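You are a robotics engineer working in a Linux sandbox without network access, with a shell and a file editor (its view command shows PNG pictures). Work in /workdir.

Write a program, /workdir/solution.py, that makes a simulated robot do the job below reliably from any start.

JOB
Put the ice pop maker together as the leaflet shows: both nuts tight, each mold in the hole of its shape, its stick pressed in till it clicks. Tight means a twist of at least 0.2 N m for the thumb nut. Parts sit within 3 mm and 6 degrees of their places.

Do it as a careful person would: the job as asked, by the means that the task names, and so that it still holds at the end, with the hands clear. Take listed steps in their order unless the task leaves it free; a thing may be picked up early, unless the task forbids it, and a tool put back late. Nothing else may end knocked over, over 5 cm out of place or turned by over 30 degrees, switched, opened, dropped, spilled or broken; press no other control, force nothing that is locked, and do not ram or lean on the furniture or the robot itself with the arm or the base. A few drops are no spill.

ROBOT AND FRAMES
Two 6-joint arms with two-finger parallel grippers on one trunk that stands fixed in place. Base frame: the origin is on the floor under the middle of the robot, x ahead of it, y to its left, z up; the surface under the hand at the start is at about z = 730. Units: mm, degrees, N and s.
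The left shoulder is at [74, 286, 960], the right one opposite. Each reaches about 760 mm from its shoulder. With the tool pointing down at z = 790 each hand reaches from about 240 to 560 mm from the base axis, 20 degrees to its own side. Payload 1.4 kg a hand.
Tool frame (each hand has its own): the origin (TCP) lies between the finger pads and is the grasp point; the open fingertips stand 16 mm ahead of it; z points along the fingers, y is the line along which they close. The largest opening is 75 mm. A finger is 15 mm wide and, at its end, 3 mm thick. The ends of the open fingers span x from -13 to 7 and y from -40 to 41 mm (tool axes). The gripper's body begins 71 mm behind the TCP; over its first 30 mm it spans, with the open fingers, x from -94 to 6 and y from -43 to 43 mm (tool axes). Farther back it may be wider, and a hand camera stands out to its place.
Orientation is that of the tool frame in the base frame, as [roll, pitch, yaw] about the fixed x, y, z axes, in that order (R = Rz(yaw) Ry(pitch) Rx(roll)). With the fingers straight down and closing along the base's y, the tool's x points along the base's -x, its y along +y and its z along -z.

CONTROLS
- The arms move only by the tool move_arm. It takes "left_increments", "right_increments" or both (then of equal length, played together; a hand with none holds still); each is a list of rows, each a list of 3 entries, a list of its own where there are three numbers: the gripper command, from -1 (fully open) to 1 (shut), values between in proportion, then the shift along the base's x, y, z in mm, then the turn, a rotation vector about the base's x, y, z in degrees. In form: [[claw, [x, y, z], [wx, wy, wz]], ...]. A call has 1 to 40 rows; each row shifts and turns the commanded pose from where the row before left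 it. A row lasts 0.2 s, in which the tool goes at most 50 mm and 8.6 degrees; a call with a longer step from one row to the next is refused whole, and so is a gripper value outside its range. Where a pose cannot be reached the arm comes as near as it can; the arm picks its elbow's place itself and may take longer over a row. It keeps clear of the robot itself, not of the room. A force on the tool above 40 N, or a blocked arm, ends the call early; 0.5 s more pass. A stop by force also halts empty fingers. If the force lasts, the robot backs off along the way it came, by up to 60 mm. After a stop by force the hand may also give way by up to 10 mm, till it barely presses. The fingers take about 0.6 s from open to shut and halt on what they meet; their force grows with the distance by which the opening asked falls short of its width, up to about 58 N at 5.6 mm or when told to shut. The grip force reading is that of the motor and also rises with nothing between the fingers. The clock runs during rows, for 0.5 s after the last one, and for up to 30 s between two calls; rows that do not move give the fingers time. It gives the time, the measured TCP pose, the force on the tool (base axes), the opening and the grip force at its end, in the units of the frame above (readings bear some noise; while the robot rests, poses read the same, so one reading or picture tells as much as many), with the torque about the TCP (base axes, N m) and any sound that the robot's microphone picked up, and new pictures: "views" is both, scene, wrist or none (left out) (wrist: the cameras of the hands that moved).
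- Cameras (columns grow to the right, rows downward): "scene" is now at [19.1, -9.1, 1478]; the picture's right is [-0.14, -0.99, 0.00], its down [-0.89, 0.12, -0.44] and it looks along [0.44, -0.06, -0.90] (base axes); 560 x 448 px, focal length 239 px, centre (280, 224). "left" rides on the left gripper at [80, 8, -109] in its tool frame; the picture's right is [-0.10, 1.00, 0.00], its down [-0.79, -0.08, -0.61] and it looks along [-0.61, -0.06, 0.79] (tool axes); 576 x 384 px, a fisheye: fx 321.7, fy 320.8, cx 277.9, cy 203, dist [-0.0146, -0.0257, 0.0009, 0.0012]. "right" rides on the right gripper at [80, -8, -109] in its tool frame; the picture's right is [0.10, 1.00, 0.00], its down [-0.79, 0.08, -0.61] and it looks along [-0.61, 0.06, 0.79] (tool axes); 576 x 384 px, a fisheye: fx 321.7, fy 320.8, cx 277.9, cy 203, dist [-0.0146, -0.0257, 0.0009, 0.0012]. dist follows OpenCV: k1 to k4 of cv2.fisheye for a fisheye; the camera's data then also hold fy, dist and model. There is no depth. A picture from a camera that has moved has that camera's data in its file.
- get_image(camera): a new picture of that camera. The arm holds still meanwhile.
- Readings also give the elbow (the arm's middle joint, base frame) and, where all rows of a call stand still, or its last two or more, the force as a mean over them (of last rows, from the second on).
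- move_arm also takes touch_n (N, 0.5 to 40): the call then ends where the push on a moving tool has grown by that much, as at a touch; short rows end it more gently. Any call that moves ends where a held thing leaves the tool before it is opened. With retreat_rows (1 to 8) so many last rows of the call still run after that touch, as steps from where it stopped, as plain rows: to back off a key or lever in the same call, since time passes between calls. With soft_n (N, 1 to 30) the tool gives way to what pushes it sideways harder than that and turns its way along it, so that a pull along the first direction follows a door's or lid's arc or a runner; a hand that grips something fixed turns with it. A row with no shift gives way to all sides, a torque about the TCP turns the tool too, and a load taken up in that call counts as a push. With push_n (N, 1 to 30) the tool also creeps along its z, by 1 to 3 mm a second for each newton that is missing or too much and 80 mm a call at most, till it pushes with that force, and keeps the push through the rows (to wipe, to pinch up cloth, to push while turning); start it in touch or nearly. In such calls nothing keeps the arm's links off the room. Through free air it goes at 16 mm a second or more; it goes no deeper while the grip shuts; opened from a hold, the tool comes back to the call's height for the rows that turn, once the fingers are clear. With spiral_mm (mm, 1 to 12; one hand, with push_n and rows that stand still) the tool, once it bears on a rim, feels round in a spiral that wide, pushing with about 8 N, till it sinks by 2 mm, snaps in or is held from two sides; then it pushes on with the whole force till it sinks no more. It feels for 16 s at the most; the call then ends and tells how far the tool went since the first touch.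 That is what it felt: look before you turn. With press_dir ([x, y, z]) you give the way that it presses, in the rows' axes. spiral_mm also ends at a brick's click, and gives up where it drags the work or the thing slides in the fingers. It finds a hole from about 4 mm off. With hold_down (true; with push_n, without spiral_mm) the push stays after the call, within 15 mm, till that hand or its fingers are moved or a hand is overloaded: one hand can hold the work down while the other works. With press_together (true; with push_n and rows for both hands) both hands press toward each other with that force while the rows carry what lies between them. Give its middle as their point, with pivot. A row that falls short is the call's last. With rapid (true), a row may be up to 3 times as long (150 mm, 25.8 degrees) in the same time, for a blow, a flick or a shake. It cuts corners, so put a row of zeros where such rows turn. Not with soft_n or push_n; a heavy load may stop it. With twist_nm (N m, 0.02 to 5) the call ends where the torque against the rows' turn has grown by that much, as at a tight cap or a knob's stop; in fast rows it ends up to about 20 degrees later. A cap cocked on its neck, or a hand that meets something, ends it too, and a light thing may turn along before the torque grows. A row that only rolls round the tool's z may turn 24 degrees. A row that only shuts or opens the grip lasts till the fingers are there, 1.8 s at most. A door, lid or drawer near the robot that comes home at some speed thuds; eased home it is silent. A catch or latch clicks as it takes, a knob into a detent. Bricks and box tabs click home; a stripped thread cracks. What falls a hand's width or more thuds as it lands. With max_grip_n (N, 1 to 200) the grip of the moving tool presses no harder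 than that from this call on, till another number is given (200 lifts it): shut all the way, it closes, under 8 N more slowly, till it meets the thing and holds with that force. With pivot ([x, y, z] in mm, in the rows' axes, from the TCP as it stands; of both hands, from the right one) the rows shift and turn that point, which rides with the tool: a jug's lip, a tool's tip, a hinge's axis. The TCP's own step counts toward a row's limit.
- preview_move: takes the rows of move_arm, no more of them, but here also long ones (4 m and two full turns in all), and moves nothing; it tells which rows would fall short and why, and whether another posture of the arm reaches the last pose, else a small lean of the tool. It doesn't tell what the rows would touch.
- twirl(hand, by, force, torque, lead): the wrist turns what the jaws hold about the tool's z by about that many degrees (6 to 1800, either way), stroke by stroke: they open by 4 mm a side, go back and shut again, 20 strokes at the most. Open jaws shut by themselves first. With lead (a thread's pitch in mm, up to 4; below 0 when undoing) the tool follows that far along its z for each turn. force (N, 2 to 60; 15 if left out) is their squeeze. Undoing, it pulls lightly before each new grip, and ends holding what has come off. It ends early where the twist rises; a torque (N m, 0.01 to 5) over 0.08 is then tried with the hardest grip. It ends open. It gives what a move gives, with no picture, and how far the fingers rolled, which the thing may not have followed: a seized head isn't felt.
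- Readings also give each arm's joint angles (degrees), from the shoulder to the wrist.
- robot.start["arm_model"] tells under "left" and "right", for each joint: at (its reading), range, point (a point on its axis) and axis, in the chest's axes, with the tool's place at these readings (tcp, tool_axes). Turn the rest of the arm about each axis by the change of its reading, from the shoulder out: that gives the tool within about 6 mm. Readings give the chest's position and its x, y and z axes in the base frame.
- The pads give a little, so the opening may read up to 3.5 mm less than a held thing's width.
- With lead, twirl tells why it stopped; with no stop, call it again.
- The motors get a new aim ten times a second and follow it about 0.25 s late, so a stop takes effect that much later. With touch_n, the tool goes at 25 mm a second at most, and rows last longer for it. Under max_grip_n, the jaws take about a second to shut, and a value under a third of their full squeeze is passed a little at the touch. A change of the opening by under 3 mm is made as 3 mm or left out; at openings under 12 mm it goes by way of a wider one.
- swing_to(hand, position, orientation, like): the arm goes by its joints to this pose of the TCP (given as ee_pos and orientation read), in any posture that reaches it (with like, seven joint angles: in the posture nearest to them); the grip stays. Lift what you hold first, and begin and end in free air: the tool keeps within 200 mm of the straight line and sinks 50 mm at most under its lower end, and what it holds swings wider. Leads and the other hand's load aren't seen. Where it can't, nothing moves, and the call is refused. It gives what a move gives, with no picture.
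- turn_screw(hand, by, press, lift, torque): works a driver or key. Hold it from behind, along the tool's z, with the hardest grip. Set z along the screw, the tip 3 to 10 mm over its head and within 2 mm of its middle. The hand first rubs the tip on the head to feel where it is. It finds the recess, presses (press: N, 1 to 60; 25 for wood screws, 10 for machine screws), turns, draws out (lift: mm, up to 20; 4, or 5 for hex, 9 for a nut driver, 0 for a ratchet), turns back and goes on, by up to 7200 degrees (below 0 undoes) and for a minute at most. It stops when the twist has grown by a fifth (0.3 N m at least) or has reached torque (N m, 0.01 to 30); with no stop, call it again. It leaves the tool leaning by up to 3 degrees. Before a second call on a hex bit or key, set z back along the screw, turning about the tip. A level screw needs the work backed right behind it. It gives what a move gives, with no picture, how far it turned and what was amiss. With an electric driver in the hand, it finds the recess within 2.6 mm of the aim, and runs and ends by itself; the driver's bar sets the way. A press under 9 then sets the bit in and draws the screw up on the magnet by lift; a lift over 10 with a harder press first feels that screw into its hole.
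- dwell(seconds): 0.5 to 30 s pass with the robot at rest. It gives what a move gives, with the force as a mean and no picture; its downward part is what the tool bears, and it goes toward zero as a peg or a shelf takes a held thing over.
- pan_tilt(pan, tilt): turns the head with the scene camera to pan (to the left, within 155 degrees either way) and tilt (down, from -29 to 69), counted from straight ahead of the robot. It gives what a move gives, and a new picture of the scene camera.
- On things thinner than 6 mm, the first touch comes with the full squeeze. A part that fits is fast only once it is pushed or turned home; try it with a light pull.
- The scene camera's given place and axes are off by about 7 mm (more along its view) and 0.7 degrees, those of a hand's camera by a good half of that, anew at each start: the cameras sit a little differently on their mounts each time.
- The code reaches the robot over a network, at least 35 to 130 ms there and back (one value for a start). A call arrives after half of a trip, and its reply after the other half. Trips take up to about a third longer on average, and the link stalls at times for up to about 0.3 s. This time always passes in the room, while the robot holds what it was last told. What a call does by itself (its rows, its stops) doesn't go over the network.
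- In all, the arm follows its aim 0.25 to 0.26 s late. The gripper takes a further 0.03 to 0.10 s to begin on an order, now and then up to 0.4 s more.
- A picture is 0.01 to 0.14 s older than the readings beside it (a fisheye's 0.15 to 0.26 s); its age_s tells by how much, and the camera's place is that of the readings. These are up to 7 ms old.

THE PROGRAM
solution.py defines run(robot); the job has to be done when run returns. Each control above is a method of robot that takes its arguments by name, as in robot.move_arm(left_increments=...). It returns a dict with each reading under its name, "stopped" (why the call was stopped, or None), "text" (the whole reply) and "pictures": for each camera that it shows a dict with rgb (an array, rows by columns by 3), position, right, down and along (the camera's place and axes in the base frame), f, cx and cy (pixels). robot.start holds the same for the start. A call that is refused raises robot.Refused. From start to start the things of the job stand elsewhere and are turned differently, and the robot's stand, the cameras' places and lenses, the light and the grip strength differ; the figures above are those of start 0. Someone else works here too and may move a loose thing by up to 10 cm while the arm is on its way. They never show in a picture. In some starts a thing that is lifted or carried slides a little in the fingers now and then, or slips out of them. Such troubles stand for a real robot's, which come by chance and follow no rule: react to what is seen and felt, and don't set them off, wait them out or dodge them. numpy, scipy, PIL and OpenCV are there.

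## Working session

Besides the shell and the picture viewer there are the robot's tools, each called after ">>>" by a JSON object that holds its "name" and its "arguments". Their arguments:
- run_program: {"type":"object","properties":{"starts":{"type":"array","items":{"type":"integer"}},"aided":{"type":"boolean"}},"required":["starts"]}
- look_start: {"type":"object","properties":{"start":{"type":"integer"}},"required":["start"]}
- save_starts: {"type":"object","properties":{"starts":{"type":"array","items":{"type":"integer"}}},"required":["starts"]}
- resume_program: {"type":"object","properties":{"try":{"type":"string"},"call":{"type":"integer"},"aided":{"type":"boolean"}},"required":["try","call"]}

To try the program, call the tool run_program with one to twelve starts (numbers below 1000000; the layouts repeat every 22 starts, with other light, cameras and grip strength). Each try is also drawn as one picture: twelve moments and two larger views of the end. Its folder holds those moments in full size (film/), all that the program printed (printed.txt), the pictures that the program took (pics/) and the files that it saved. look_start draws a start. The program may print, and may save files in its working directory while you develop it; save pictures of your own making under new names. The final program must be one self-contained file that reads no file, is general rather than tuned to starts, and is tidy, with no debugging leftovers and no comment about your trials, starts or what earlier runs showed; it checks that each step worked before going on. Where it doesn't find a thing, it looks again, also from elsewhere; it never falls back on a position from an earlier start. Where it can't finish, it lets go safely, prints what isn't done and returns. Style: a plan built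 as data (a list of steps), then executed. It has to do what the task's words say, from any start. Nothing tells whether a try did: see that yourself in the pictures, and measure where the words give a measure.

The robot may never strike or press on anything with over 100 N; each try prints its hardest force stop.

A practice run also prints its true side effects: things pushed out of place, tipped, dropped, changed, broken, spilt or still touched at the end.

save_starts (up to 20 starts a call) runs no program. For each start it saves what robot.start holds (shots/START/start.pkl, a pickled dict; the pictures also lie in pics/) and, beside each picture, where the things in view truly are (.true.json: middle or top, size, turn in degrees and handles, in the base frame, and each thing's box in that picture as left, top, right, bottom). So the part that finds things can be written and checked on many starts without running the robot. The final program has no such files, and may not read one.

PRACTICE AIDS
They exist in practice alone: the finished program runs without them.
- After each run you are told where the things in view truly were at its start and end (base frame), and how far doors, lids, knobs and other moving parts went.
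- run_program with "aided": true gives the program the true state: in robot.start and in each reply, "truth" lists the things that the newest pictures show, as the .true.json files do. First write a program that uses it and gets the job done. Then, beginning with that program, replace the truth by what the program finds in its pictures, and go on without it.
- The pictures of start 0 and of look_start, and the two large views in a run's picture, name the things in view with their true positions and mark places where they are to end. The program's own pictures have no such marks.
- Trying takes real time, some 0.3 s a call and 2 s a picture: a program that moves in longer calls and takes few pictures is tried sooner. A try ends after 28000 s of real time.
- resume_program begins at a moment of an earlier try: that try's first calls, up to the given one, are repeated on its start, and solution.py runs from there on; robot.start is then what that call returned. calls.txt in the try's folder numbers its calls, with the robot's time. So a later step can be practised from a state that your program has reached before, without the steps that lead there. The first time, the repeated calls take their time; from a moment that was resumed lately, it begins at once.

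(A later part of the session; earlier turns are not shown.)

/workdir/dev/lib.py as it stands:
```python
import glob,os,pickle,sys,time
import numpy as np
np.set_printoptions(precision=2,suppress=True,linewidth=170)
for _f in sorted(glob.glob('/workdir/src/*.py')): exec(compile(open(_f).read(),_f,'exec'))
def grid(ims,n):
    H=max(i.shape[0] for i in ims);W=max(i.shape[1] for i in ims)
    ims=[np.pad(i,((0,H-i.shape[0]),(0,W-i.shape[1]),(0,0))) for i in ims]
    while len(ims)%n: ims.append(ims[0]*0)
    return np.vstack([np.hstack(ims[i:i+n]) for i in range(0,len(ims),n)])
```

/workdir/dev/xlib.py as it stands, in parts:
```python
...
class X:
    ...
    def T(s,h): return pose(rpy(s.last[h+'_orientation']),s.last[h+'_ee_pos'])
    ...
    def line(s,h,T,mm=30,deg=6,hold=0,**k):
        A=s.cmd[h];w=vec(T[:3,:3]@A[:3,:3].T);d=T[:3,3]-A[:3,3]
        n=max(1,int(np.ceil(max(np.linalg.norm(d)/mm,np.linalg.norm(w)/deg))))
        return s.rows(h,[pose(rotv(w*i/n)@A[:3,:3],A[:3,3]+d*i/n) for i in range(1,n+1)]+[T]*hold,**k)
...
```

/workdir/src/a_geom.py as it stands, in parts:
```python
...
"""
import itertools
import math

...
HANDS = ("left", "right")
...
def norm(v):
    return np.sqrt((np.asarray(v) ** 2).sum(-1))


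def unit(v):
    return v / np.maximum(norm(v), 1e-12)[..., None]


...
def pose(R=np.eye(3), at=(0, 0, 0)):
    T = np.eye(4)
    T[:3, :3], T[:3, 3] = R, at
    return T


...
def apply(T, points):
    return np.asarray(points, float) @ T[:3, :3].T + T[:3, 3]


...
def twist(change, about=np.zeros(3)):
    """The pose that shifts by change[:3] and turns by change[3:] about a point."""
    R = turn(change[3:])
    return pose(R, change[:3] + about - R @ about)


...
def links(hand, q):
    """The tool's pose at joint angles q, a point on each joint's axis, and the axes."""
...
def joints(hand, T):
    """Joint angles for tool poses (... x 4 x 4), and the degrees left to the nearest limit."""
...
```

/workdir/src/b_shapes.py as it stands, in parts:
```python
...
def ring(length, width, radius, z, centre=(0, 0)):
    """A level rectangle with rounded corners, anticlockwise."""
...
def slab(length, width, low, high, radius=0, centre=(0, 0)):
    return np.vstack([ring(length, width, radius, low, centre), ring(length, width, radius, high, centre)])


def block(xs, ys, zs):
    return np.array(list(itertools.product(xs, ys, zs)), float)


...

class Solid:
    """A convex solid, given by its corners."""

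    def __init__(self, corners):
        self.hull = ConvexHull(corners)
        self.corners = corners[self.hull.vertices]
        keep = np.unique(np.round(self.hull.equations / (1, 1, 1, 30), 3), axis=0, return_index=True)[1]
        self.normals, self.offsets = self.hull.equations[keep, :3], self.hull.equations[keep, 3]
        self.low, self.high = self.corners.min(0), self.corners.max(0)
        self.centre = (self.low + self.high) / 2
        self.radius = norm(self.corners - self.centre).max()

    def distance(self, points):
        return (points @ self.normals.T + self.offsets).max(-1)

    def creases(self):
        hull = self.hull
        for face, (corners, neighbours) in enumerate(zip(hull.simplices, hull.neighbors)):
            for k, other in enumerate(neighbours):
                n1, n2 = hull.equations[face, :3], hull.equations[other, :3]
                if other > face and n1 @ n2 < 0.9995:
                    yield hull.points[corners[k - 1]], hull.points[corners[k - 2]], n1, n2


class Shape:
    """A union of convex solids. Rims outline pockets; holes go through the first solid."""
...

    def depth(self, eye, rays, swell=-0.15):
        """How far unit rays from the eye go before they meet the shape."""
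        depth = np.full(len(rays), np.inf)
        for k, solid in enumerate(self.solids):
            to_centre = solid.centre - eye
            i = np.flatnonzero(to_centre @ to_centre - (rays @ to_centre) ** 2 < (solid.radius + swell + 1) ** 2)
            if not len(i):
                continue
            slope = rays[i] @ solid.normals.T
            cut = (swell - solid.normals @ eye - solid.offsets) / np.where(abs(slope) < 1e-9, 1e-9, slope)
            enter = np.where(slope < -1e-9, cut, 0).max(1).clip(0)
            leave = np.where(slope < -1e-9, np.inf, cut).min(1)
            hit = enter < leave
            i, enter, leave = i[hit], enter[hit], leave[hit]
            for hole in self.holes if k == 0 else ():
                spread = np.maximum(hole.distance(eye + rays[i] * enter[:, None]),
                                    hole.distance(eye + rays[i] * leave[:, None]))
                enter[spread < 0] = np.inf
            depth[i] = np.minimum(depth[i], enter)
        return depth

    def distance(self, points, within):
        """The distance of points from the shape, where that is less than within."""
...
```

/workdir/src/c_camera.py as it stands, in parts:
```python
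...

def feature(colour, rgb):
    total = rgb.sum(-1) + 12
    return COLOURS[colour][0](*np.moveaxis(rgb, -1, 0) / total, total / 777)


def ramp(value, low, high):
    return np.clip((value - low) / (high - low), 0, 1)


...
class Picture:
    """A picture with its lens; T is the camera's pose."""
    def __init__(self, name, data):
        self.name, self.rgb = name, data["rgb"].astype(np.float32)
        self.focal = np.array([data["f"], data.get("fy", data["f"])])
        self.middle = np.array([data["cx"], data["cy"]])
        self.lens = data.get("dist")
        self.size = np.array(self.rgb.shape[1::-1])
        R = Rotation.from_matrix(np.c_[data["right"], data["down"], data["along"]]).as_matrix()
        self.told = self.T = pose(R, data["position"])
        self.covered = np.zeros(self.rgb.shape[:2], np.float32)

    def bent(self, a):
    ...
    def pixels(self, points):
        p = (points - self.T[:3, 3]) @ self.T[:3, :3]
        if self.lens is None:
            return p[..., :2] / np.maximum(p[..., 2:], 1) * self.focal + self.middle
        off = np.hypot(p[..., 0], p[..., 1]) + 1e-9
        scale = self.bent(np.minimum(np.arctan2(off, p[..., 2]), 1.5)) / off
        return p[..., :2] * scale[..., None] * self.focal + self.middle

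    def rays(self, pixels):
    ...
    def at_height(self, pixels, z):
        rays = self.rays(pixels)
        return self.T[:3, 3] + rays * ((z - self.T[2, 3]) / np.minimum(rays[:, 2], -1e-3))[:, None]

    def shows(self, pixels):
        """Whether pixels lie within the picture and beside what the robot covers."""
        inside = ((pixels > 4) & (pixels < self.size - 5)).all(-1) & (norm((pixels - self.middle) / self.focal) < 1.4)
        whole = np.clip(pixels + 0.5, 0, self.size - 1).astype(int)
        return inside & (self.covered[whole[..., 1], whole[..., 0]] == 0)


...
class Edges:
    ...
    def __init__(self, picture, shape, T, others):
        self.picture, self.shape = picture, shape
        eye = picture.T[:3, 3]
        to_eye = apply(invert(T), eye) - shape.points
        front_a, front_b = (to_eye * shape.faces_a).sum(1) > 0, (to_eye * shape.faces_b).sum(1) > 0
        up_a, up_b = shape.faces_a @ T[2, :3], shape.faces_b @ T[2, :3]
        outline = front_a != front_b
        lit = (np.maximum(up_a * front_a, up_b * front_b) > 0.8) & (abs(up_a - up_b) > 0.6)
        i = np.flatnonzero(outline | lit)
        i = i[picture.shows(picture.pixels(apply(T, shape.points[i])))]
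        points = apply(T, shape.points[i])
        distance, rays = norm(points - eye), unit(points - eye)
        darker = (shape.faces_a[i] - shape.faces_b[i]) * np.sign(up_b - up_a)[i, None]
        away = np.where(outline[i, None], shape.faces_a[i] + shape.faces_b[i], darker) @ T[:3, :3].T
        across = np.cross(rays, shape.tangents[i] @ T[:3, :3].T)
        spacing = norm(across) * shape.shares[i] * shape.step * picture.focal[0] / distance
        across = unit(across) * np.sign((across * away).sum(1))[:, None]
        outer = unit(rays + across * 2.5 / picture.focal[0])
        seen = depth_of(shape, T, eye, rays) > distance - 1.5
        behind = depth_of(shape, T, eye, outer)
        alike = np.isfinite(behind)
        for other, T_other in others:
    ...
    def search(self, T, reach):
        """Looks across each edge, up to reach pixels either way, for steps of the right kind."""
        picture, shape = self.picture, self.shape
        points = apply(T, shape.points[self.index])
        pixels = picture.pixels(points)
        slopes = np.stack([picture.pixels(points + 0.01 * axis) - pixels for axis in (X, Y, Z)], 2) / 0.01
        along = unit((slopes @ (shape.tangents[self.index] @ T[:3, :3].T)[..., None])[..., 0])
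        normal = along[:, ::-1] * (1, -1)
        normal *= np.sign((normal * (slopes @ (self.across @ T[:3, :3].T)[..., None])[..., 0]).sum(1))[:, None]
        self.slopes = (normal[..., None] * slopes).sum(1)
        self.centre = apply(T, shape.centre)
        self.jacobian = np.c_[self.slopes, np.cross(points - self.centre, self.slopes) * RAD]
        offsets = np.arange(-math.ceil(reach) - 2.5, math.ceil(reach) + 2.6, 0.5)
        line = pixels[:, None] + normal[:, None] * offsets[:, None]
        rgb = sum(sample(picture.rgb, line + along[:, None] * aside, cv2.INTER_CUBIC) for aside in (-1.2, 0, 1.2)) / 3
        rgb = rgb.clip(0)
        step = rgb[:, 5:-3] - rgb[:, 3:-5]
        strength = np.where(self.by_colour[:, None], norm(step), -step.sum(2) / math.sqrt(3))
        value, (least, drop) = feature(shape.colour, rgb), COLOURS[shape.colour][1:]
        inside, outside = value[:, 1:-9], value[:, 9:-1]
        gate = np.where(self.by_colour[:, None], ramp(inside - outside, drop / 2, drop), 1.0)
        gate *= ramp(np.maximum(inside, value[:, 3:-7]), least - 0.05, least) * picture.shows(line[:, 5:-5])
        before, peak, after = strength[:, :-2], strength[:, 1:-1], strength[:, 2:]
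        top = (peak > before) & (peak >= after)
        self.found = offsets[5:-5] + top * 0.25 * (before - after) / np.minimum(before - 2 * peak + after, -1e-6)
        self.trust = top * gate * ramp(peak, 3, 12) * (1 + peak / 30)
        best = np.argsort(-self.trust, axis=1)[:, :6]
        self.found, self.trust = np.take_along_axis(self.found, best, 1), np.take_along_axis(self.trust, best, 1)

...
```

View /workdir/v/a.png

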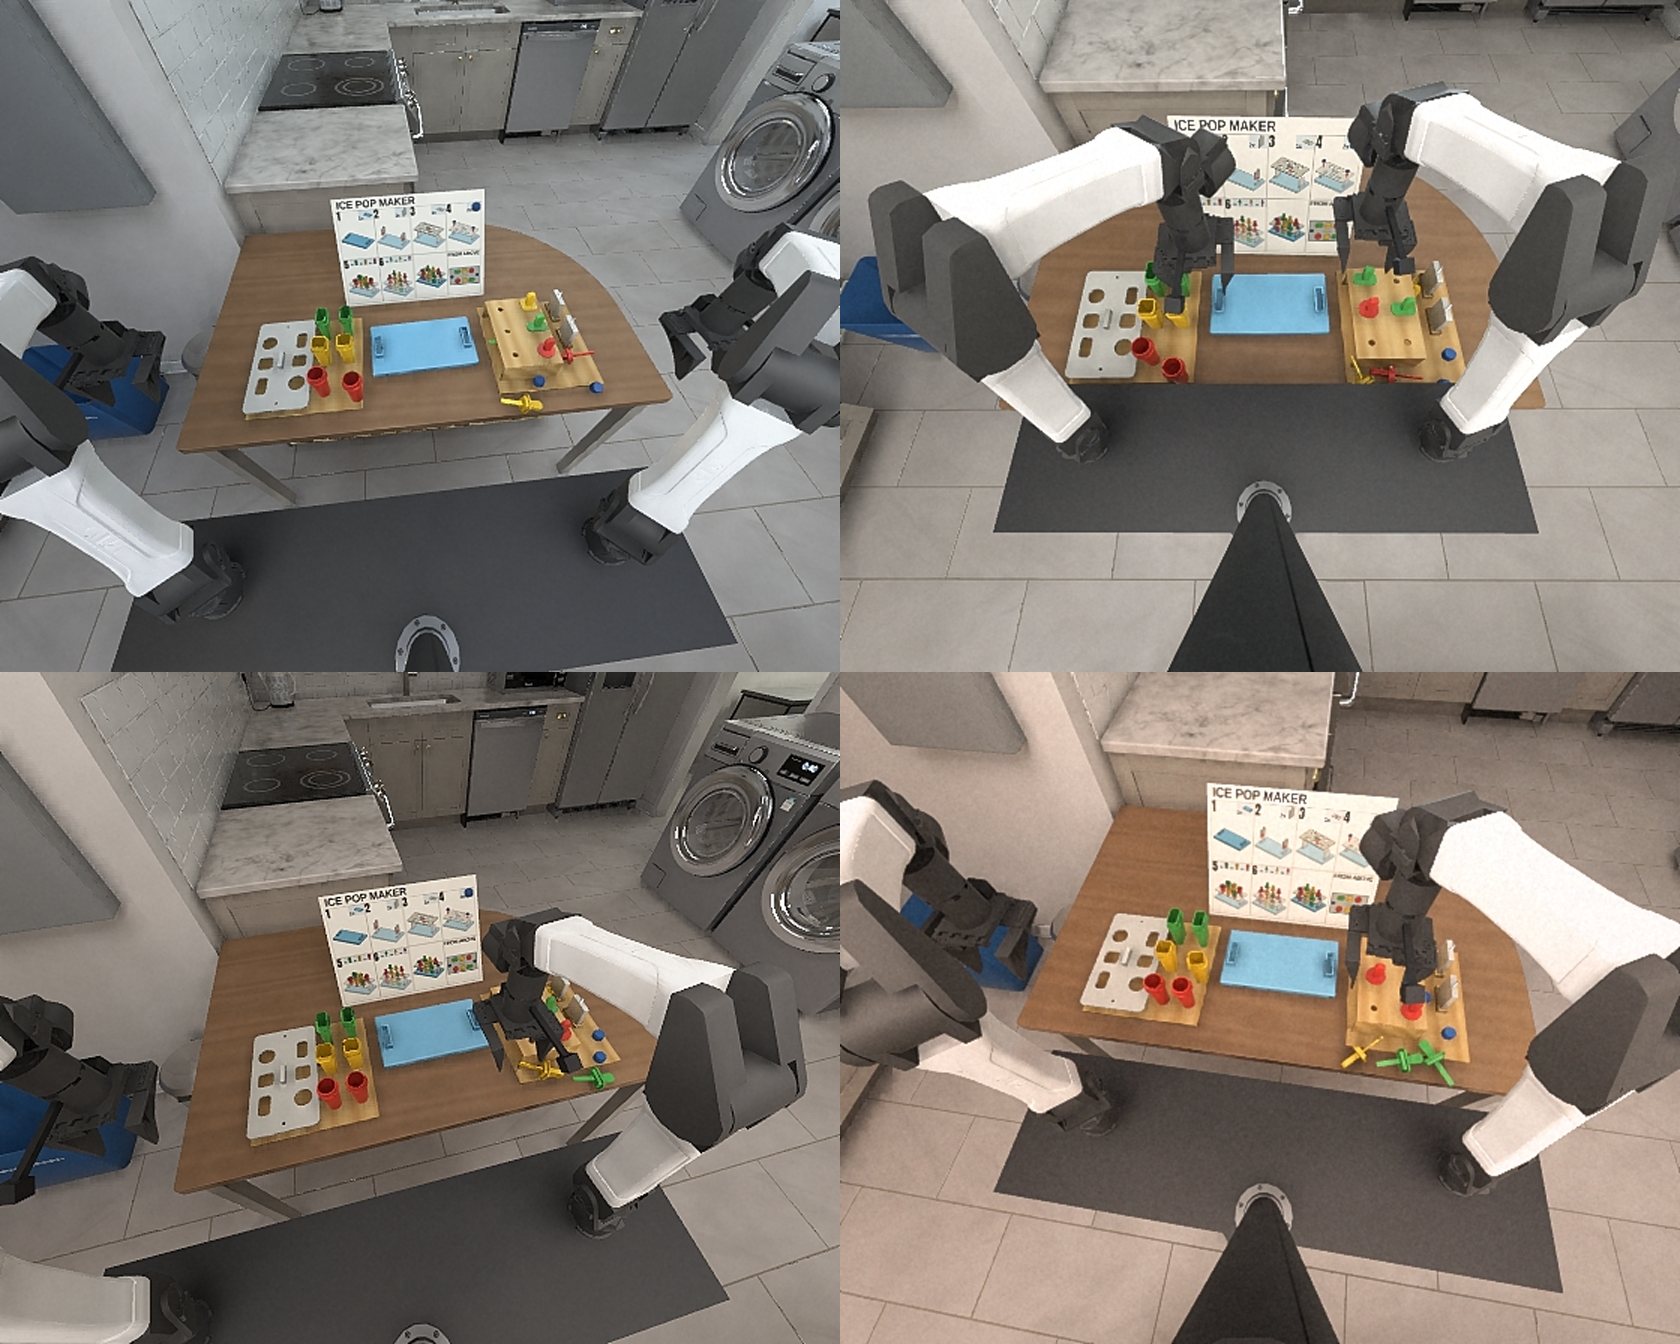

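```bash
cd /workdir; python3 - <<'E'
import sys;sys.path.insert(0,'dev')
from lib import *
P={s:Picture('scene',pickle.load(open(f'shots/{s}/start.pkl','rb'))['pictures']['scene']) for s in (3,17,16,8)}
off={3:(0,0),17:(840,0),16:(0,672),8:(840,672)}
px=lambda s,p:(np.array(p,float)-off[s]+.5)/1.5-.5
for z in (880,893,910):
    print(z,'corners',P[17].at_height(px(17,[(994,531),(1538,532),(1200,384)]),z)[:,:2].round().tolist(),P[8].at_height(px(8,[(994,1191),(1562,1292),(1055,1051)]),z)[:,:2].round().tolist(),'bases',P[17].at_height(px(17,[(1087,441),(1444,441),(1263,502)]),z)[:,:2].round().tolist())
sh={3:(150,0),17:(-50,50),16:(100,-100),8:(50,100)}
for s,bl,br,tl,tr in ((3,(346,306),(483,297),(330,200),(484,189)),(16,(343,1005),(481,982),(318,897),(476,876)),(8,(1208,913),None,(1206,783),(1398,798))):
    print(s,[ (P[s].at_height(px(s,[p]),730)[0,:2]-sh[s]).round().tolist() for p in (bl,br) if p],[(z,(P[s].at_height(px(s,[tl,tr]),z)[:,:2]-sh[s]).round().tolist()) for z in (930,950,970)])
print('table',(P[3].at_height(px(3,[(178,451),(672,400),(245,236)]),730)[:,:2]-sh[3]).round(),(P[16].at_height(px(16,[(175,1190),(217,942),(630,1087)]),730)[:,:2]-sh[16]).round())
L=pickle.load(open('runs/005_start0/log.pkl','rb'));L4=pickle.load(open('runs/004_start0/log.pkl','rb'))
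C=[]
for tag,LL in (('5',L),('4',L4)):
  for i,(n,k,o) in enumerate(LL):
    for h,p in o.get('pictures',{}).items():
        if h!='scene':
            c=Picture(h,p);u=c.pixels(np.array([[145.,-100*SIDE[h]*k,880] for k in (0,1,2,3)]))
            n=(c.shows(u)&(u[:,1]<230)).sum()
            if n: C.append((n,tag,i,h,c))
C.sort(key=lambda a:-a[0]);print([(a[:4],a[4].T[:3,3].round()) for a in C[:6]])
cv2.imwrite('v/a.png',grid([a[4].rgb[::-1,::-1,::-1].astype(np.uint8) for a in C[:6]],3))
E
```

```text
880 corners [[-67.0, 408.0], [-68.0, -426.0], [163.0, 108.0]] [[-59.0, 395.0], [-66.0, -409.0], [160.0, 388.0]] bases [[65.0, 291.0], [65.0, -309.0], [-27.0, -4.0]]
893 corners [[-65.0, 399.0], [-67.0, -416.0], [160.0, 105.0]] [[-57.0, 387.0], [-64.0, -400.0], [157.0, 380.0]] bases [[64.0, 285.0], [64.0, -302.0], [-26.0, -4.0]]
910 corners [[-63.0, 388.0], [-64.0, -404.0], [156.0, 102.0]] [[-55.0, 376.0], [-62.0, -388.0], [153.0, 369.0]] bases [[63.0, 276.0], [63.0, -293.0], [-25.0, -4.0]]
3 [[598.0, 137.0], [590.0, -282.0]] [(930, [[846.0, 155.0], [856.0, -315.0]]), (950, [[812.0, 150.0], [821.0, -304.0]]), (970, [[778.0, 144.0], [787.0, -294.0]])]
16 [[591.0, 147.0], [581.0, -271.0]] [(930, [[835.0, 157.0], [831.0, -318.0]]), (950, [[803.0, 154.0], [800.0, -304.0]]), (970, [[771.0, 152.0], [768.0, -290.0]])]
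8 [[563.0, 131.0]] [(930, [[783.0, 154.0], [791.0, -296.0]]), (950, [[752.0, 145.0], [761.0, -288.0]]), (970, [[722.0, 136.0], [730.0, -281.0]])]
table [[ 199.  502.]
 [ 195. -667.]
 [ 984.  509.]] [[ 191.  523.]
 [ 970.  532.]
 [ 168. -499.]]
[((np.int64(3), '5', 17, 'left'), array([ 252.,  267., 1044.])), ((np.int64(2), '5', 5, 'left'), array([ 316.,  300., 1026.])), ((np.int64(2), '5', 33, 'right'), array([ 214., -305., 1021.])), ((np.int64(1), '5', 11, 'left'), array([ 298.,  209., 1038.])), ((np.int64(1), '5', 50, 'right'), array([ 244., -176.,  989.])), ((np.int64(1), '4', 11, 'left'), array([130., 251., 910.]))]
```

View /workdir/v/a.png

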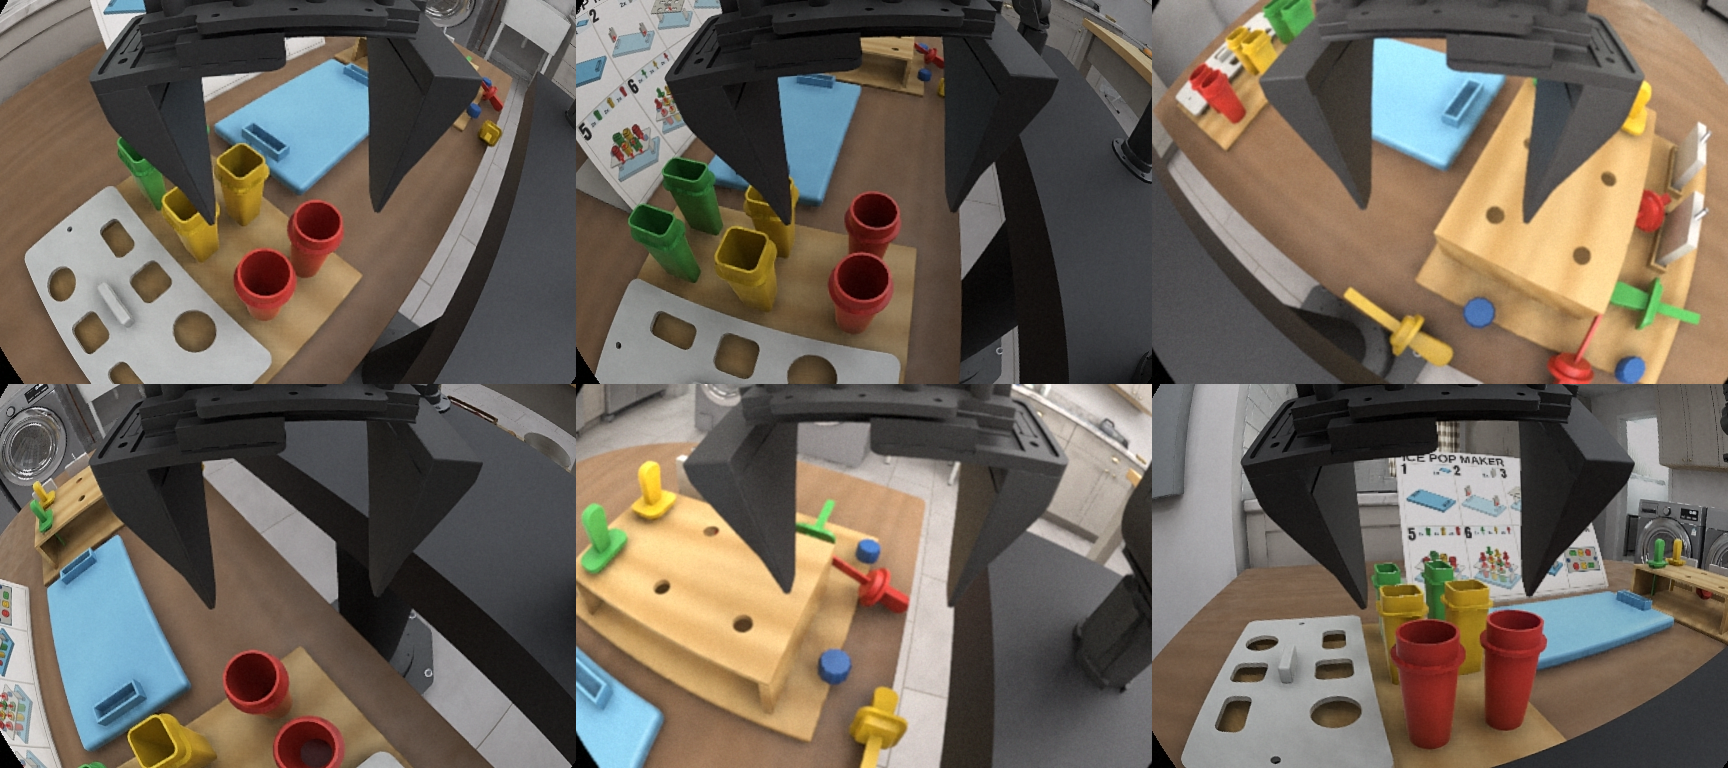

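```bash
cd /workdir; cat > dev/t12.py <<'E'
from ba2 import *
x,z0,z1=map(float,sys.argv[1:4]);ims=[]
lf=eval(sys.argv[4])
for tag,h in ((('5',17),'left'),(('5',5),'left'),(('5',33),'right'),(('5',11),'left'),(('5',50),'right'),(('4',11),'left')):
    c=[c for c in views if c.tag==tag and c.name==h][0];im=(255*(c.rgb[...,::-1]/255)**.6).astype(np.uint8).copy()
    t=np.linspace(0,1,60)[:,None]
    segs=[((x,-400,z),(x,400,z)) for z in (z0,z1)]+[(lf[i],lf[i-1]) for i in range(4)]+[((190,-600,730),(190,500,730))]
    for a,b in segs:
        for u in c.pixels(np.array(a)*(1-t)+np.array(b)*t): cv2.circle(im,tuple(u.round().astype(int).tolist()),1,(255,0,255),-1)
    ims.append(im[::-1,::-1])
cv2.imwrite('v/a.png',grid(ims,3))
E
python3 dev/t12.py 160 850 880 "[(575,140,730),(575,-280,730),(740,-280,985),(740,140,985)]"
```

```text
(no output)
```

View /workdir/v/a.png

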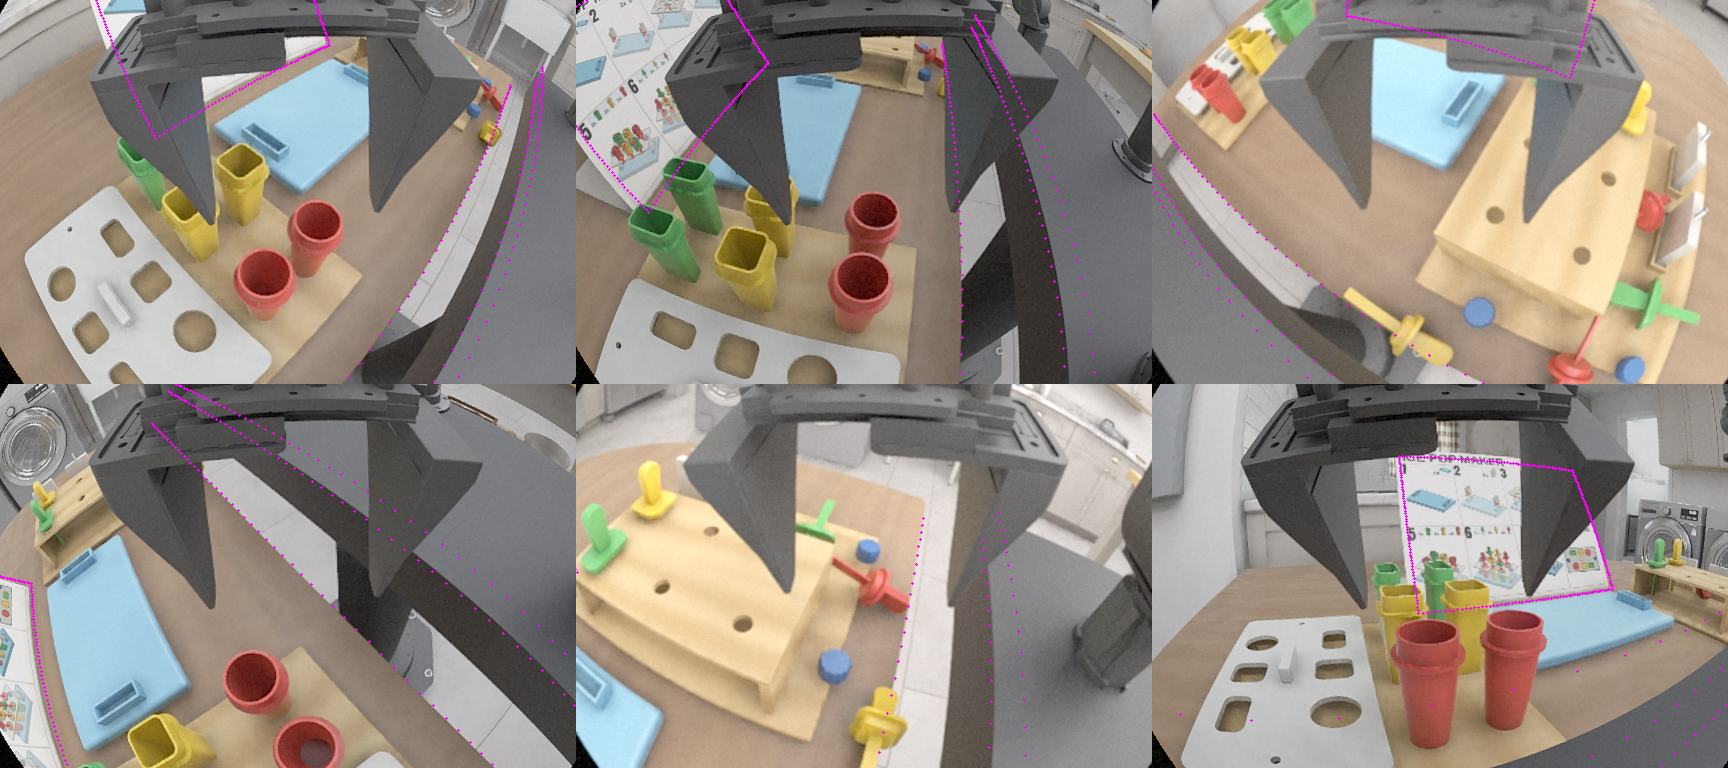

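```bash
cd /workdir; python3 dev/t12.py 170 790 843 "[(578,145,732),(578,-275,732),(735,-275,990),(735,145,990)]"
```

```text
(no output)
```

View /workdir/v/a.png

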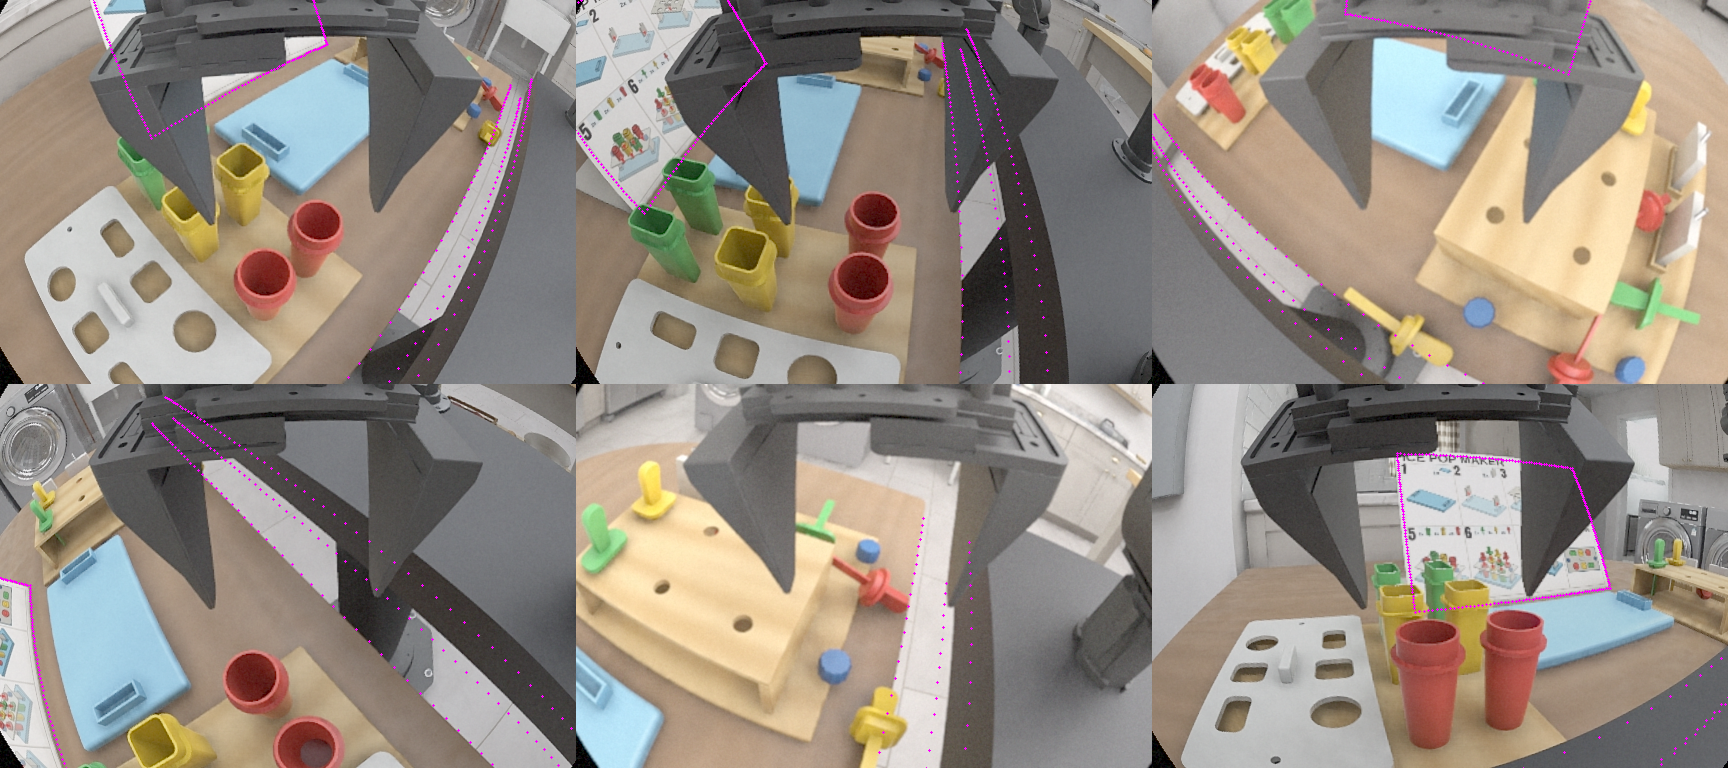

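```bash
cd /workdir; cat > dev/t13.py <<'E'
from ba2 import *
def ray(tag,h,p,o):
    c=[c for c in views if c.tag==tag and c.name==h][0];u=np.array([[575-(p[0]-o[0]),383-(p[1]-o[1])]],float);r=c.rays(u)[0];return c.T[[0,2],3],r[[0,2]]
for name,obs in (('top',[(('5',5),'left',(1064,340),(576,0)),(('5',11),'left',(560,690),(0,384)),(('5',50),'right',(992,690),(576,384)),(('4',11),'left',(1620,715),(1152,384)),(('5',17),'left',(500,270),(0,0))]),('bottom',[(('5',5),'left',(1019,340),(576,0)),(('5',11),'left',(500,678),(0,384)),(('5',50),'right',(947,690),(576,384)),(('5',17),'left',(474,270),(0,0))])):
    A=[];b=[]
    for a in obs:
        e,r=ray(*a);n=unit(r[::-1]*(1,-1));A.append(n);b.append(n@e)
    x=np.linalg.lstsq(np.array(A),np.array(b),rcond=None)[0];print(name,x,np.array(A)@x-b)
E
python3 dev/t13.py
```

```text
top [161.8  857.21] [ 1.83  3.05  1.51  1.29 -6.87]
bottom [154.18 785.2 ] [ 1.89 -3.73  5.12 -3.28]
```

```bash
cd /workdir
python3 - <<'E'
import sys;sys.path.insert(0,'dev')
from lib import *
d,lay,Ts=pickle.load(open('dev/ba2.pkl','rb'));print(' '.join(f'{k}={v:.1f}' for k,v in d.items()))
for n,T,f in lay: print(n,f,T[:3,3].round(1),T[:3,2].round(2),T[:3,0].round(2))
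L=pickle.load(open('runs/004_start0/log.pkl','rb'))
print(L[11][2]['text'][:1500])
E
```

```text
mr_a=40.2 mr_a0=30.9 ms_a=36.2 ms_r=7.9 ms_a0=27.0 ms_r0=2.5 mf_a=48.1 mf_b=26.1 mf_r=7.9 mf_a0=38.5 mf_b0=16.9 mf_r0=2.8 m_zc=72.2 m_tc=2.6 m_wall=2.2 m_c=4.0 m_d=0.0 m_h=89.0 p_t=4.9 p_r=11.6 p_hx=66.0 p_hy=43.0 p_hr=41.1 p_hs=37.1 p_hsr=8.5 p_hfa=48.9 p_hfb=27.2 p_hfr=8.4 p_sx=118.0 p_sd=6.8 p_ta=46.2 p_tb=10.3 p_a=272.0 p_b=154.0 p_th=21.0 b_h=22.8 b_e=9.3 b_r=6.7 b_sa=21.2 b_sb=65.0 b_ia=14.4 b_ib=58.4 b_sx=118.0 b_sh=35.5 b_a=280.0 b_b=160.0 s_h=70.7 s_d=3.9 s_t=88.8 s_a=12.4 s_b=56.1 n_r=12.1 n_h=18.2 k_bl=55.4 k_pl=7.0 k_ct=4.1 k_bw=10.1 k_bt=3.0 k_hw=21.2 k_hw0=15.2 k_ht=11.0 k_hr=7.8 k_in=5.5 k_ch=1.5 k_r=43.8 k_s=40.1 k_sr=10.0 k_fa=51.7 k_fb=29.8 k_fr=9.9 k_top=107.5 r_x0=280.0 r_x1=499.8 r_y0=-390.0 r_y1=-244.8 r_z=801.4 r_t=4.2 r_w=7.8 r_wx=0.4 r_wy=0.0 r_hd=14.6 t_x0=245.5 t_x1=533.9 t_y0=-504.1 t_y1=-235.3 h_a=66.8 h_b=22.5 h_h=12.4 l_x0=245.7 l_x1=533.7 l_y0=105.3 l_y1=383.4
b 0 [440. -65. 730.] [0. 0. 1.] [ 0. -1.  0.]
p 0 [390. 310. 750.] [0. 0. 1.] [1. 0. 0.]
r 0 [0. 0. 0.] [0. 0. 1.] [1. 0. 0.]
l 0 [0. 0. 0.] [0. 0. 1.] [1. 0. 0.]
mr 0 [300. 138. 738.] [0. 0. 1.] [1. 0. 0.]
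mr 0 [300. 200. 738.] [0. 0. 1.] [1. 0. 0.]
ms 0 [390. 138. 738.] [0. 0. 1.] [1. 0. 0.]
ms 0 [390. 200. 738.] [0. 0. 1.] [1. 0. 0.]
mf 0 [480. 138. 738.] [0. 0. 1.] [1. 0. 0.]
mf 0 [480. 200. 738.] [0. 0. 1.] [1. 0. 0.]
s 0 [ 390. -450.  738.] [0. 0. 1.] [ 0. -1.  0.]
s 0 [ 485. -450.  738.] [0. 0. 1.] [ 0. -1.  0.]
ks 0 [ 465. -355.  746.] [0. 0. 1.] [ 0. -1.  0.]
kf 0 [ 465. -280.  746.] [0. 0. 1.] [ 0. -1.  0.]
n 1 [ 251.5 -459.8  739.4] [ 0.08 -0.01  1.  ] [ 1.    0.   -0.08]
n 1 [ 245.2 -302.8  739.6] [ 0.09 -0.01  1.  ] [ 1.   -0.   -0.09]
kr 1 [ 356.9 -375.   778. ] [ 0.74 -0.61 -0.29] [-0.22  0.18 -0.96]
kr 1 [ 291.7 -392.1  785.4] [-0.89 -0.1  -0.44] [ 0.44 -0.02 -0.9 ]
ks 1 [ 203.7 -197.8  770.6] [-0.07 -0.95 -0.32] [ 1.   -0.06 -0.02]
kf 1 [ 317.8 -510.7  767.4] [-0.01  0.98 -0.21] [-1.   -0.02 -0.01]
time: 18.0
left_ee_pos: [253.6, 204.5, 878.4]
left_orientation: [-179.9, 40.2, 163.1]
left_wrist_force: [1.3, 1.6, 0.2]
left_torque: [-0.04, 0.04, -0.04]
left_gripper_width: 75.0
left_grip_force: 0.2
left_joint angles: [31.0, -38.4, 0.0, 159.6, 19.4, 98.9, 10.8]
left_elbow: [-63.0, 373.9, 1167.0]
left hand out of reach, approached as far as the arm can: row 4 (row 4: the arm would meet the robot's body; short by 18.0 mm and 3.0 degrees)
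right_ee_pos: [299.4, -521.1, 998.0]
right_orientation: [-179.8, -0.4, 150.2]
right_wrist_force: [0.2, -0.6, -0.2]
right_torque: [0.01, 0.0, 0.02]
right_gripper_width: 75.0
right_grip_force: 0.0
right_joint angles: [-41.1, 22.3, 0.0, 73.7, 84.3, 90.3, -11.2]
right_elbow: [151.1, -379.0, 1204.0]
left joints allow a turn about the tool's z of: [110.0, -110.0]
chest position: [0.1, -0.1, 960.0]
chest axes: [[1.0, 0.0, 0.0], [0.0, 1.0, 0.0], [0.0, 0.0, 1.0]]
head pan, tilt: [-8.0, 63.8]
```

```bash
cd /workdir; python3 - <<'E'
import re
s=open('src/b_shapes.py').read()
s=s.replace('''            for hole in self.holes if k == 0 else ():
                spread = np.maximum(hole.distance(eye + rays[i] * enter[:, None]),
                                    hole.distance(eye + rays[i] * leave[:, None]))
                enter[spread < 0] = np.inf
            depth[i] = np.minimum(depth[i], enter)
''','''            near, far = eye + rays[i] * enter[:, None], eye + rays[i] * leave[:, None]
            for hole in self.holes if k == 0 else ():
                enter[np.maximum(hole.distance(near), hole.distance(far)) < 0] = np.inf
            depth[i] = np.minimum(depth[i], enter)
''')
s=s.replace('''    def creases(self):''','''    def skin(self, count):
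        """Points spread evenly over the faces, their normals, and the area that each stands for."""
        triangles = self.hull.points[self.hull.simplices]
        sides = triangles[:, 1:] - triangles[:, :1]
        areas = np.cumsum(norm(np.cross(sides[:, 0], sides[:, 1])) / 2)
        face = np.searchsorted(areas, (np.arange(count) + 0.5) / count * areas[-1])
        mix = np.arange(count)[:, None] * (0.754878, 0.569840) % 1
        mix = np.where(mix.sum(1, keepdims=True) > 1, 1 - mix, mix)
        return triangles[face, 0] + (mix[..., None] * sides[face]).sum(1), self.hull.equations[face, :3]

    def creases(self):''').replace('''their normals, and the area that each stands for."""''','''and their normals."""''')
s=s.replace('''    def depth(self, eye, rays, swell=-0.15):''','''    @functools.lru_cache(maxsize=None)
    def skin(self, count):
        """Points spread evenly over the outside, their normals, and the area that each stands for."""
        area = sum(solid.hull.area for solid in self.solids) / count / 12
        points, normals = map(np.vstack, zip(*(solid.skin(round(solid.hull.area / area)) for solid in self.solids)))
        outside = (self.distance(points + 0.2 * normals, 1) > 0) & (self.distance(points, 1) < 0.1)
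        points, normals = points[outside], normals[outside]
        chosen = scattered(np.c_[points, 3 * normals], count)
        return points[chosen], normals[chosen], area * len(points) / count

    def depth(self, eye, rays, swell=-0.15):''')
s=s.replace('''class Solid:''','''def scattered(points, count):
    """The indices of so many points that lie far from each other."""
    chosen, apart = [], np.full(len(points), np.inf)
    for _ in range(count):
        chosen.append(apart.argmax())
        apart = np.minimum(apart, norm(points - points[chosen[-1]]))
    return chosen


class Solid:''')
open('src/b_shapes.py','w').write(s)
s=open('src/a_geom.py').read()
s=s.replace('import itertools\n','import functools\nimport itertools\n')
open('src/a_geom.py','w').write(s)
E
cat > src/b_things.py <<'E'
# ------------------------------------------------------------------ the things and the robot

TABLE = 730.0
FORMS = {"round": ("red", 40, 40, 20), "square": ("yellow", 36, 36, 8), "flat": ("green", 48, 26, 8)}
HOLES = [(form, side * np.array([x, 43.0, 0])) for form, x in (("round", 66), ("square", 0), ("flat", -66))
         for side in (1, -1)]
STUD_X, SOCKET_FLOOR, SOCKET_TOP, STAND_TOP, STUD_TOP, PLATE_TOP = 118.0, 21.0, 35.0, 71.0, 88.0, 5.0
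COLLAR, MOLD_TOP, PLUG, CAP, STICK_TOP, NUT_TOP = 72.2, 89.0, 55.4, 62.4, 108.0, 18.5
BOARD_TOP, RACK_TOP = 8.0, 71.4
RACK_HOLES = [np.array([x, y, RACK_TOP]) for x in (-75, 0, 75) for y in (15, 90)]


def section(form, grown, z, centre=(0, 0)):
    length, width, radius = FORMS[form][1:]
    return ring(length + 2 * grown, width + 2 * grown, radius + grown, z, centre)


def loft(form, *levels):
    return np.vstack([section(form, grown, z) for grown, z in levels])


def mold_shape(form):
    solids = [loft(form, (-4.6, 0), (0, COLLAR)), loft(form, (0, COLLAR), (0, MOLD_TOP)),
              loft(form, (4, COLLAR), (4, COLLAR + 2.7))]
    return Shape(FORMS[form][0], solids, rims=[section(form, -2.1, MOLD_TOP)])


def stick_shape(form):
    outline = [(7.6, CAP + 4)] + [(2.8 + 7.8 * math.cos(a), 99.9 + 7.8 * math.sin(a))
                                  for a in np.linspace(0, math.pi / 2, 5)]
    handle = np.vstack([block((-x, x), (-5.5, 5.5), (z,)) for x, z in outline])
    plug = loft(form, (-4.7, PLUG), (-3, PLUG + 2.5), (-3, CAP))
    return Shape(FORMS[form][0], [slab(10, 3, 0, PLUG), plug, loft(form, (2, CAP), (2, CAP + 4)), handle])


def plate_shape():
    return Shape("white", [slab(272, 154, 0, PLATE_TOP, 12), slab(46, 10, PLATE_TOP, 22)],
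                 rims=[ring(6.8, 6.8, 3.4, PLATE_TOP, (x, 0)) for x in (STUD_X, -STUD_X)],
                 holes=[section(form, 0.5, PLATE_TOP, at) for form, at in HOLES], step=4)


def base_shape():
    body = [ring(280 - 2 * inset, 160 - 2 * inset, max(7 - inset, 0.5), z)
            for inset, low in ((0, 9), (1.2, 4.5), (4.5, 1.2), (9, 0)) for z in (low, 22.5 - low)]
    sockets = [(x, 0) for x in (STUD_X, -STUD_X)]
    return Shape("sky", [np.vstack(body)] + [slab(21, 65, 22.5, SOCKET_TOP, 0, at) for at in sockets],
                 rims=[ring(14, 58, 0, SOCKET_TOP, at) for at in sockets])


def rack_shape():
    solids = [slab(288.5, 269, 0, BOARD_TOP), block((-110, 110), (-20, 125), (RACK_TOP - 4.5, RACK_TOP))]
    solids += [block((102 * end, 110 * end), (-20, 125), (BOARD_TOP, RACK_TOP - 4.5)) for end in (1, -1)]
    solids += [slab(66.8, 22.5, BOARD_TOP, 20.4, 0, (x, -80)) for x in (0, 95)]
    return Shape("wood", solids, rims=[ring(14.6, 14.6, 7.3, RACK_TOP, at) for at in RACK_HOLES], step=5)


SHAPES = {
    "base": base_shape(),
    "plate": plate_shape(),
    "rack": rack_shape(),
    "board": Shape("wood", [slab(288.5, 278.5, 0, BOARD_TOP)], step=5),
    "leaflet": Shape("white", [np.vstack([block((0, 4), (-210, 210), (2,)), block((157, 161), (-210, 210), (260,))])],
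                     step=10),
    "stand": Shape("white", [slab(12.2, 56, 0, STAND_TOP), slab(5, 5, STAND_TOP, STUD_TOP, 2.5)]),
    "nut": Shape("blue", [slab(25, 25, 0, NUT_TOP, 12.5)]),
    **{form + " mold": mold_shape(form) for form in FORMS},
    **{form + " stick": stick_shape(form) for form in FORMS},
}
FURNITURE = ("base", "rack", "board", "plate", "leaflet")
PARTS = [kind for kind in SHAPES if kind not in FURNITURE]


def finger_shape(side):
    """A finger in the tool's frame, its pad in the plane y = 0."""
    levels = [block(xs, (side * inner, side * outer), (z,)) for z, xs, inner, outer in (
        (15.5, (-4.5, 5.8), 0, 2.6), (12.5, (-8.5, 5.9), 0, 3.3), (-7.6, (-23, 5.1), 0, 7.2),
        (-33, (-53.2, 7), 3.1, 14.8), (-47, (-85, 7.5), 4, 21), (-66, (-94, 8), 4, 23))]
    return Shape("dark", [np.vstack(pair) for pair in zip(levels, levels[1:])], step=1.5)


FINGERS = {side: finger_shape(side) for side in (1, -1)}
PALM = Shape("dark", [block((-94, 8), (-44, 44), (-84, -56)), block((-94, -74), (-20, 20), (-106, -84)),
                      slab(60, 60, -170, -84, 30, (-44, 0))], step=8)
CAMERA = Shape("dark", [block((62, 96), (-25, 25), (-134, -99)), block((-20, 62), (-16, 16), (-128, -108))], step=8)
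PLATFORM = Shape("dark", [block((-80, 163), (-425, 425), (800, 872)), slab(80, 80, 872, 1500, 40, (-26, 0))], step=50)


def arm_balls(points):
    """Balls (x, y, z, radius) that fill an arm, from the points on its joints' axes."""
    spans = ((0, 1, 2, 50), (1, 2, 7, 42), (2, 2, 1, 62), (2, 3, 7, 42), (3, 4, 3, 46))
    return np.vstack([np.c_[np.linspace(points[a], points[b], count), np.full(count, radius)]
                      for a, b, count, radius in spans])
E
python3 - <<'E'
s=open('/workdir/src/c_camera.py').read()
s=s.replace('''        self.covered = np.zeros(self.rgb.shape[:2], np.float32)
''','''        self.cover = np.full(self.rgb.shape[:2], FAR, np.float32)
''')
s=s.replace('''def feature(colour, rgb):''','''FAR = 1e5


def feature(colour, rgb):''').replace('''}


FAR''','''}
FAR''')
s=s.replace('''    def shows(self, pixels):
        """Whether pixels lie within the picture and beside what the robot covers."""
        inside = ((pixels > 4) & (pixels < self.size - 5)).all(-1) & (norm((pixels - self.middle) / self.focal) < 1.4)
        whole = np.clip(pixels + 0.5, 0, self.size - 1).astype(int)
        return inside & (self.covered[whole[..., 1], whole[..., 0]] == 0)
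''','''    def hide(self, clouds, margin):
        """Notes that convex pieces of the robot, each a cloud of points, hide what lies behind them."""
        for cloud in clouds:
            cloud = cloud[unit(cloud - self.T[:3, 3]) @ self.T[:3, 2] > 0.1]
            if len(cloud) > 2:
                outline = cv2.convexHull(self.pixels(cloud).clip(-2000, 2000).round().astype(np.int32))
                mask = cv2.fillConvexPoly(np.zeros(self.cover.shape, np.uint8), outline, 1)
                mask = cv2.polylines(mask, [outline], True, 1, 2 * margin) > 0
                self.cover[mask] = np.minimum(self.cover[mask], norm(cloud - self.T[:3, 3]).min())

    def shows(self, pixels, distances):
        """Whether what lies that far off at these pixels is in the picture and not behind the robot."""
        inside = ((pixels > 4) & (pixels < self.size - 5)).all(-1)
        if self.lens is not None:
            inside &= norm((pixels - self.middle) / self.focal) < 0.98
        whole = np.clip(pixels + 0.5, 0, self.size - 1).astype(int)
        return inside & (self.cover[whole[..., 1], whole[..., 0]] > distances)
''')
s=s.replace('''        i = i[picture.shows(picture.pixels(apply(T, shape.points[i])))]
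        points = apply(T, shape.points[i])
''','''        points = apply(T, shape.points[i])
        shown = picture.shows(picture.pixels(points), norm(points - eye))
        i, points = i[shown], points[shown]
''')
s=s.replace('''        gate *= ramp(np.maximum(inside, value[:, 3:-7]), least - 0.05, least) * picture.shows(line[:, 5:-5])
''','''        gate *= ramp(np.maximum(inside, value[:, 3:-7]), least - 0.05, least)
        gate *= picture.shows(line[:, 5:-5], norm(points - picture.T[:3, 3])[:, None])
''')
open('/workdir/src/c_camera.py','w').write(s)
E
cd /workdir; cat > dev/t14.py <<'E'
from lib import *
def Tread(o,h): return pose(Rotation.from_euler('xyz',o[h+'_orientation'],degrees=True).as_matrix(),o[h+'_ee_pos'])
def clouds(shape,T): return [apply(T,np.vstack([s.corners,s.skin(60)[0]])) for s in shape.solids]
M={'left':[-1.53,0.64,-2.34,-0.21,-0.15,-0.21],'right':[-1.78,-0.31,-4.28,-0.,0.11,0.2]}
ims=[];L=pickle.load(open('runs/006_start0/log.pkl','rb'));L5=pickle.load(open('runs/005_start0/log.pkl','rb'))
ball=unit(np.random.default_rng(0).normal(size=(40,3)))
for o,h in [(L[3][2],'left'),(L[5][2],'left'),(L[7][2],'left'),(L[12][2],'left'),(L[21][2],'left'),(L5[70][2],'left'),(L5[0][2],'scene'),(pickle.load(open('shots/17/start.pkl','rb')),'scene'),(L5[33][2],'right')]:
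    if h not in o['pictures']: continue
    c=Picture(h,o['pictures'][h])
    if h in M: c.T=c.T@twist(np.array(M[h]))
    for g in HANDS:
        T=Tread(o,g)
        for s in (1,-1): c.hide(clouds(FINGERS[s],T@pose(at=(0,s*o[g+'_gripper_width']/2,0))),2)
        c.hide(clouds(PALM,T)[:1 if g==h else 3],2)
        if g!=h:
            c.hide(clouds(CAMERA,T),2);B=arm_balls(links(g,joints(g,T)[0])[1]);c.hide([b[:3]+ball*b[3] for b in B],2)
    im=(255*(c.rgb[...,::-1]/255)**.6).astype(np.uint8).copy();m=(c.cover<FAR).astype(np.uint8);im[(m-cv2.erode(m,np.ones((3,3))))>0]=(255,0,255)
    ims.append(im[::-1,::-1] if h!='scene' else im[:384])
cv2.imwrite('v/a.png',grid(ims,3))
E
python3 dev/t14.py
```

```text
Traceback (most recent call last):
  File "/workdir/dev/t14.py", line 12, in <module>
    T=Tread(o,g)
  File "/workdir/dev/t14.py", line 2, in Tread
    def Tread(o,h): return pose(Rotation.from_euler('xyz',o[h+'_orientation'],degrees=True).as_matrix(),o[h+'_ee_pos'])
                                                          ~^^^^^^^^^^^^^^^^^^
KeyError: 'left_orientation'
```

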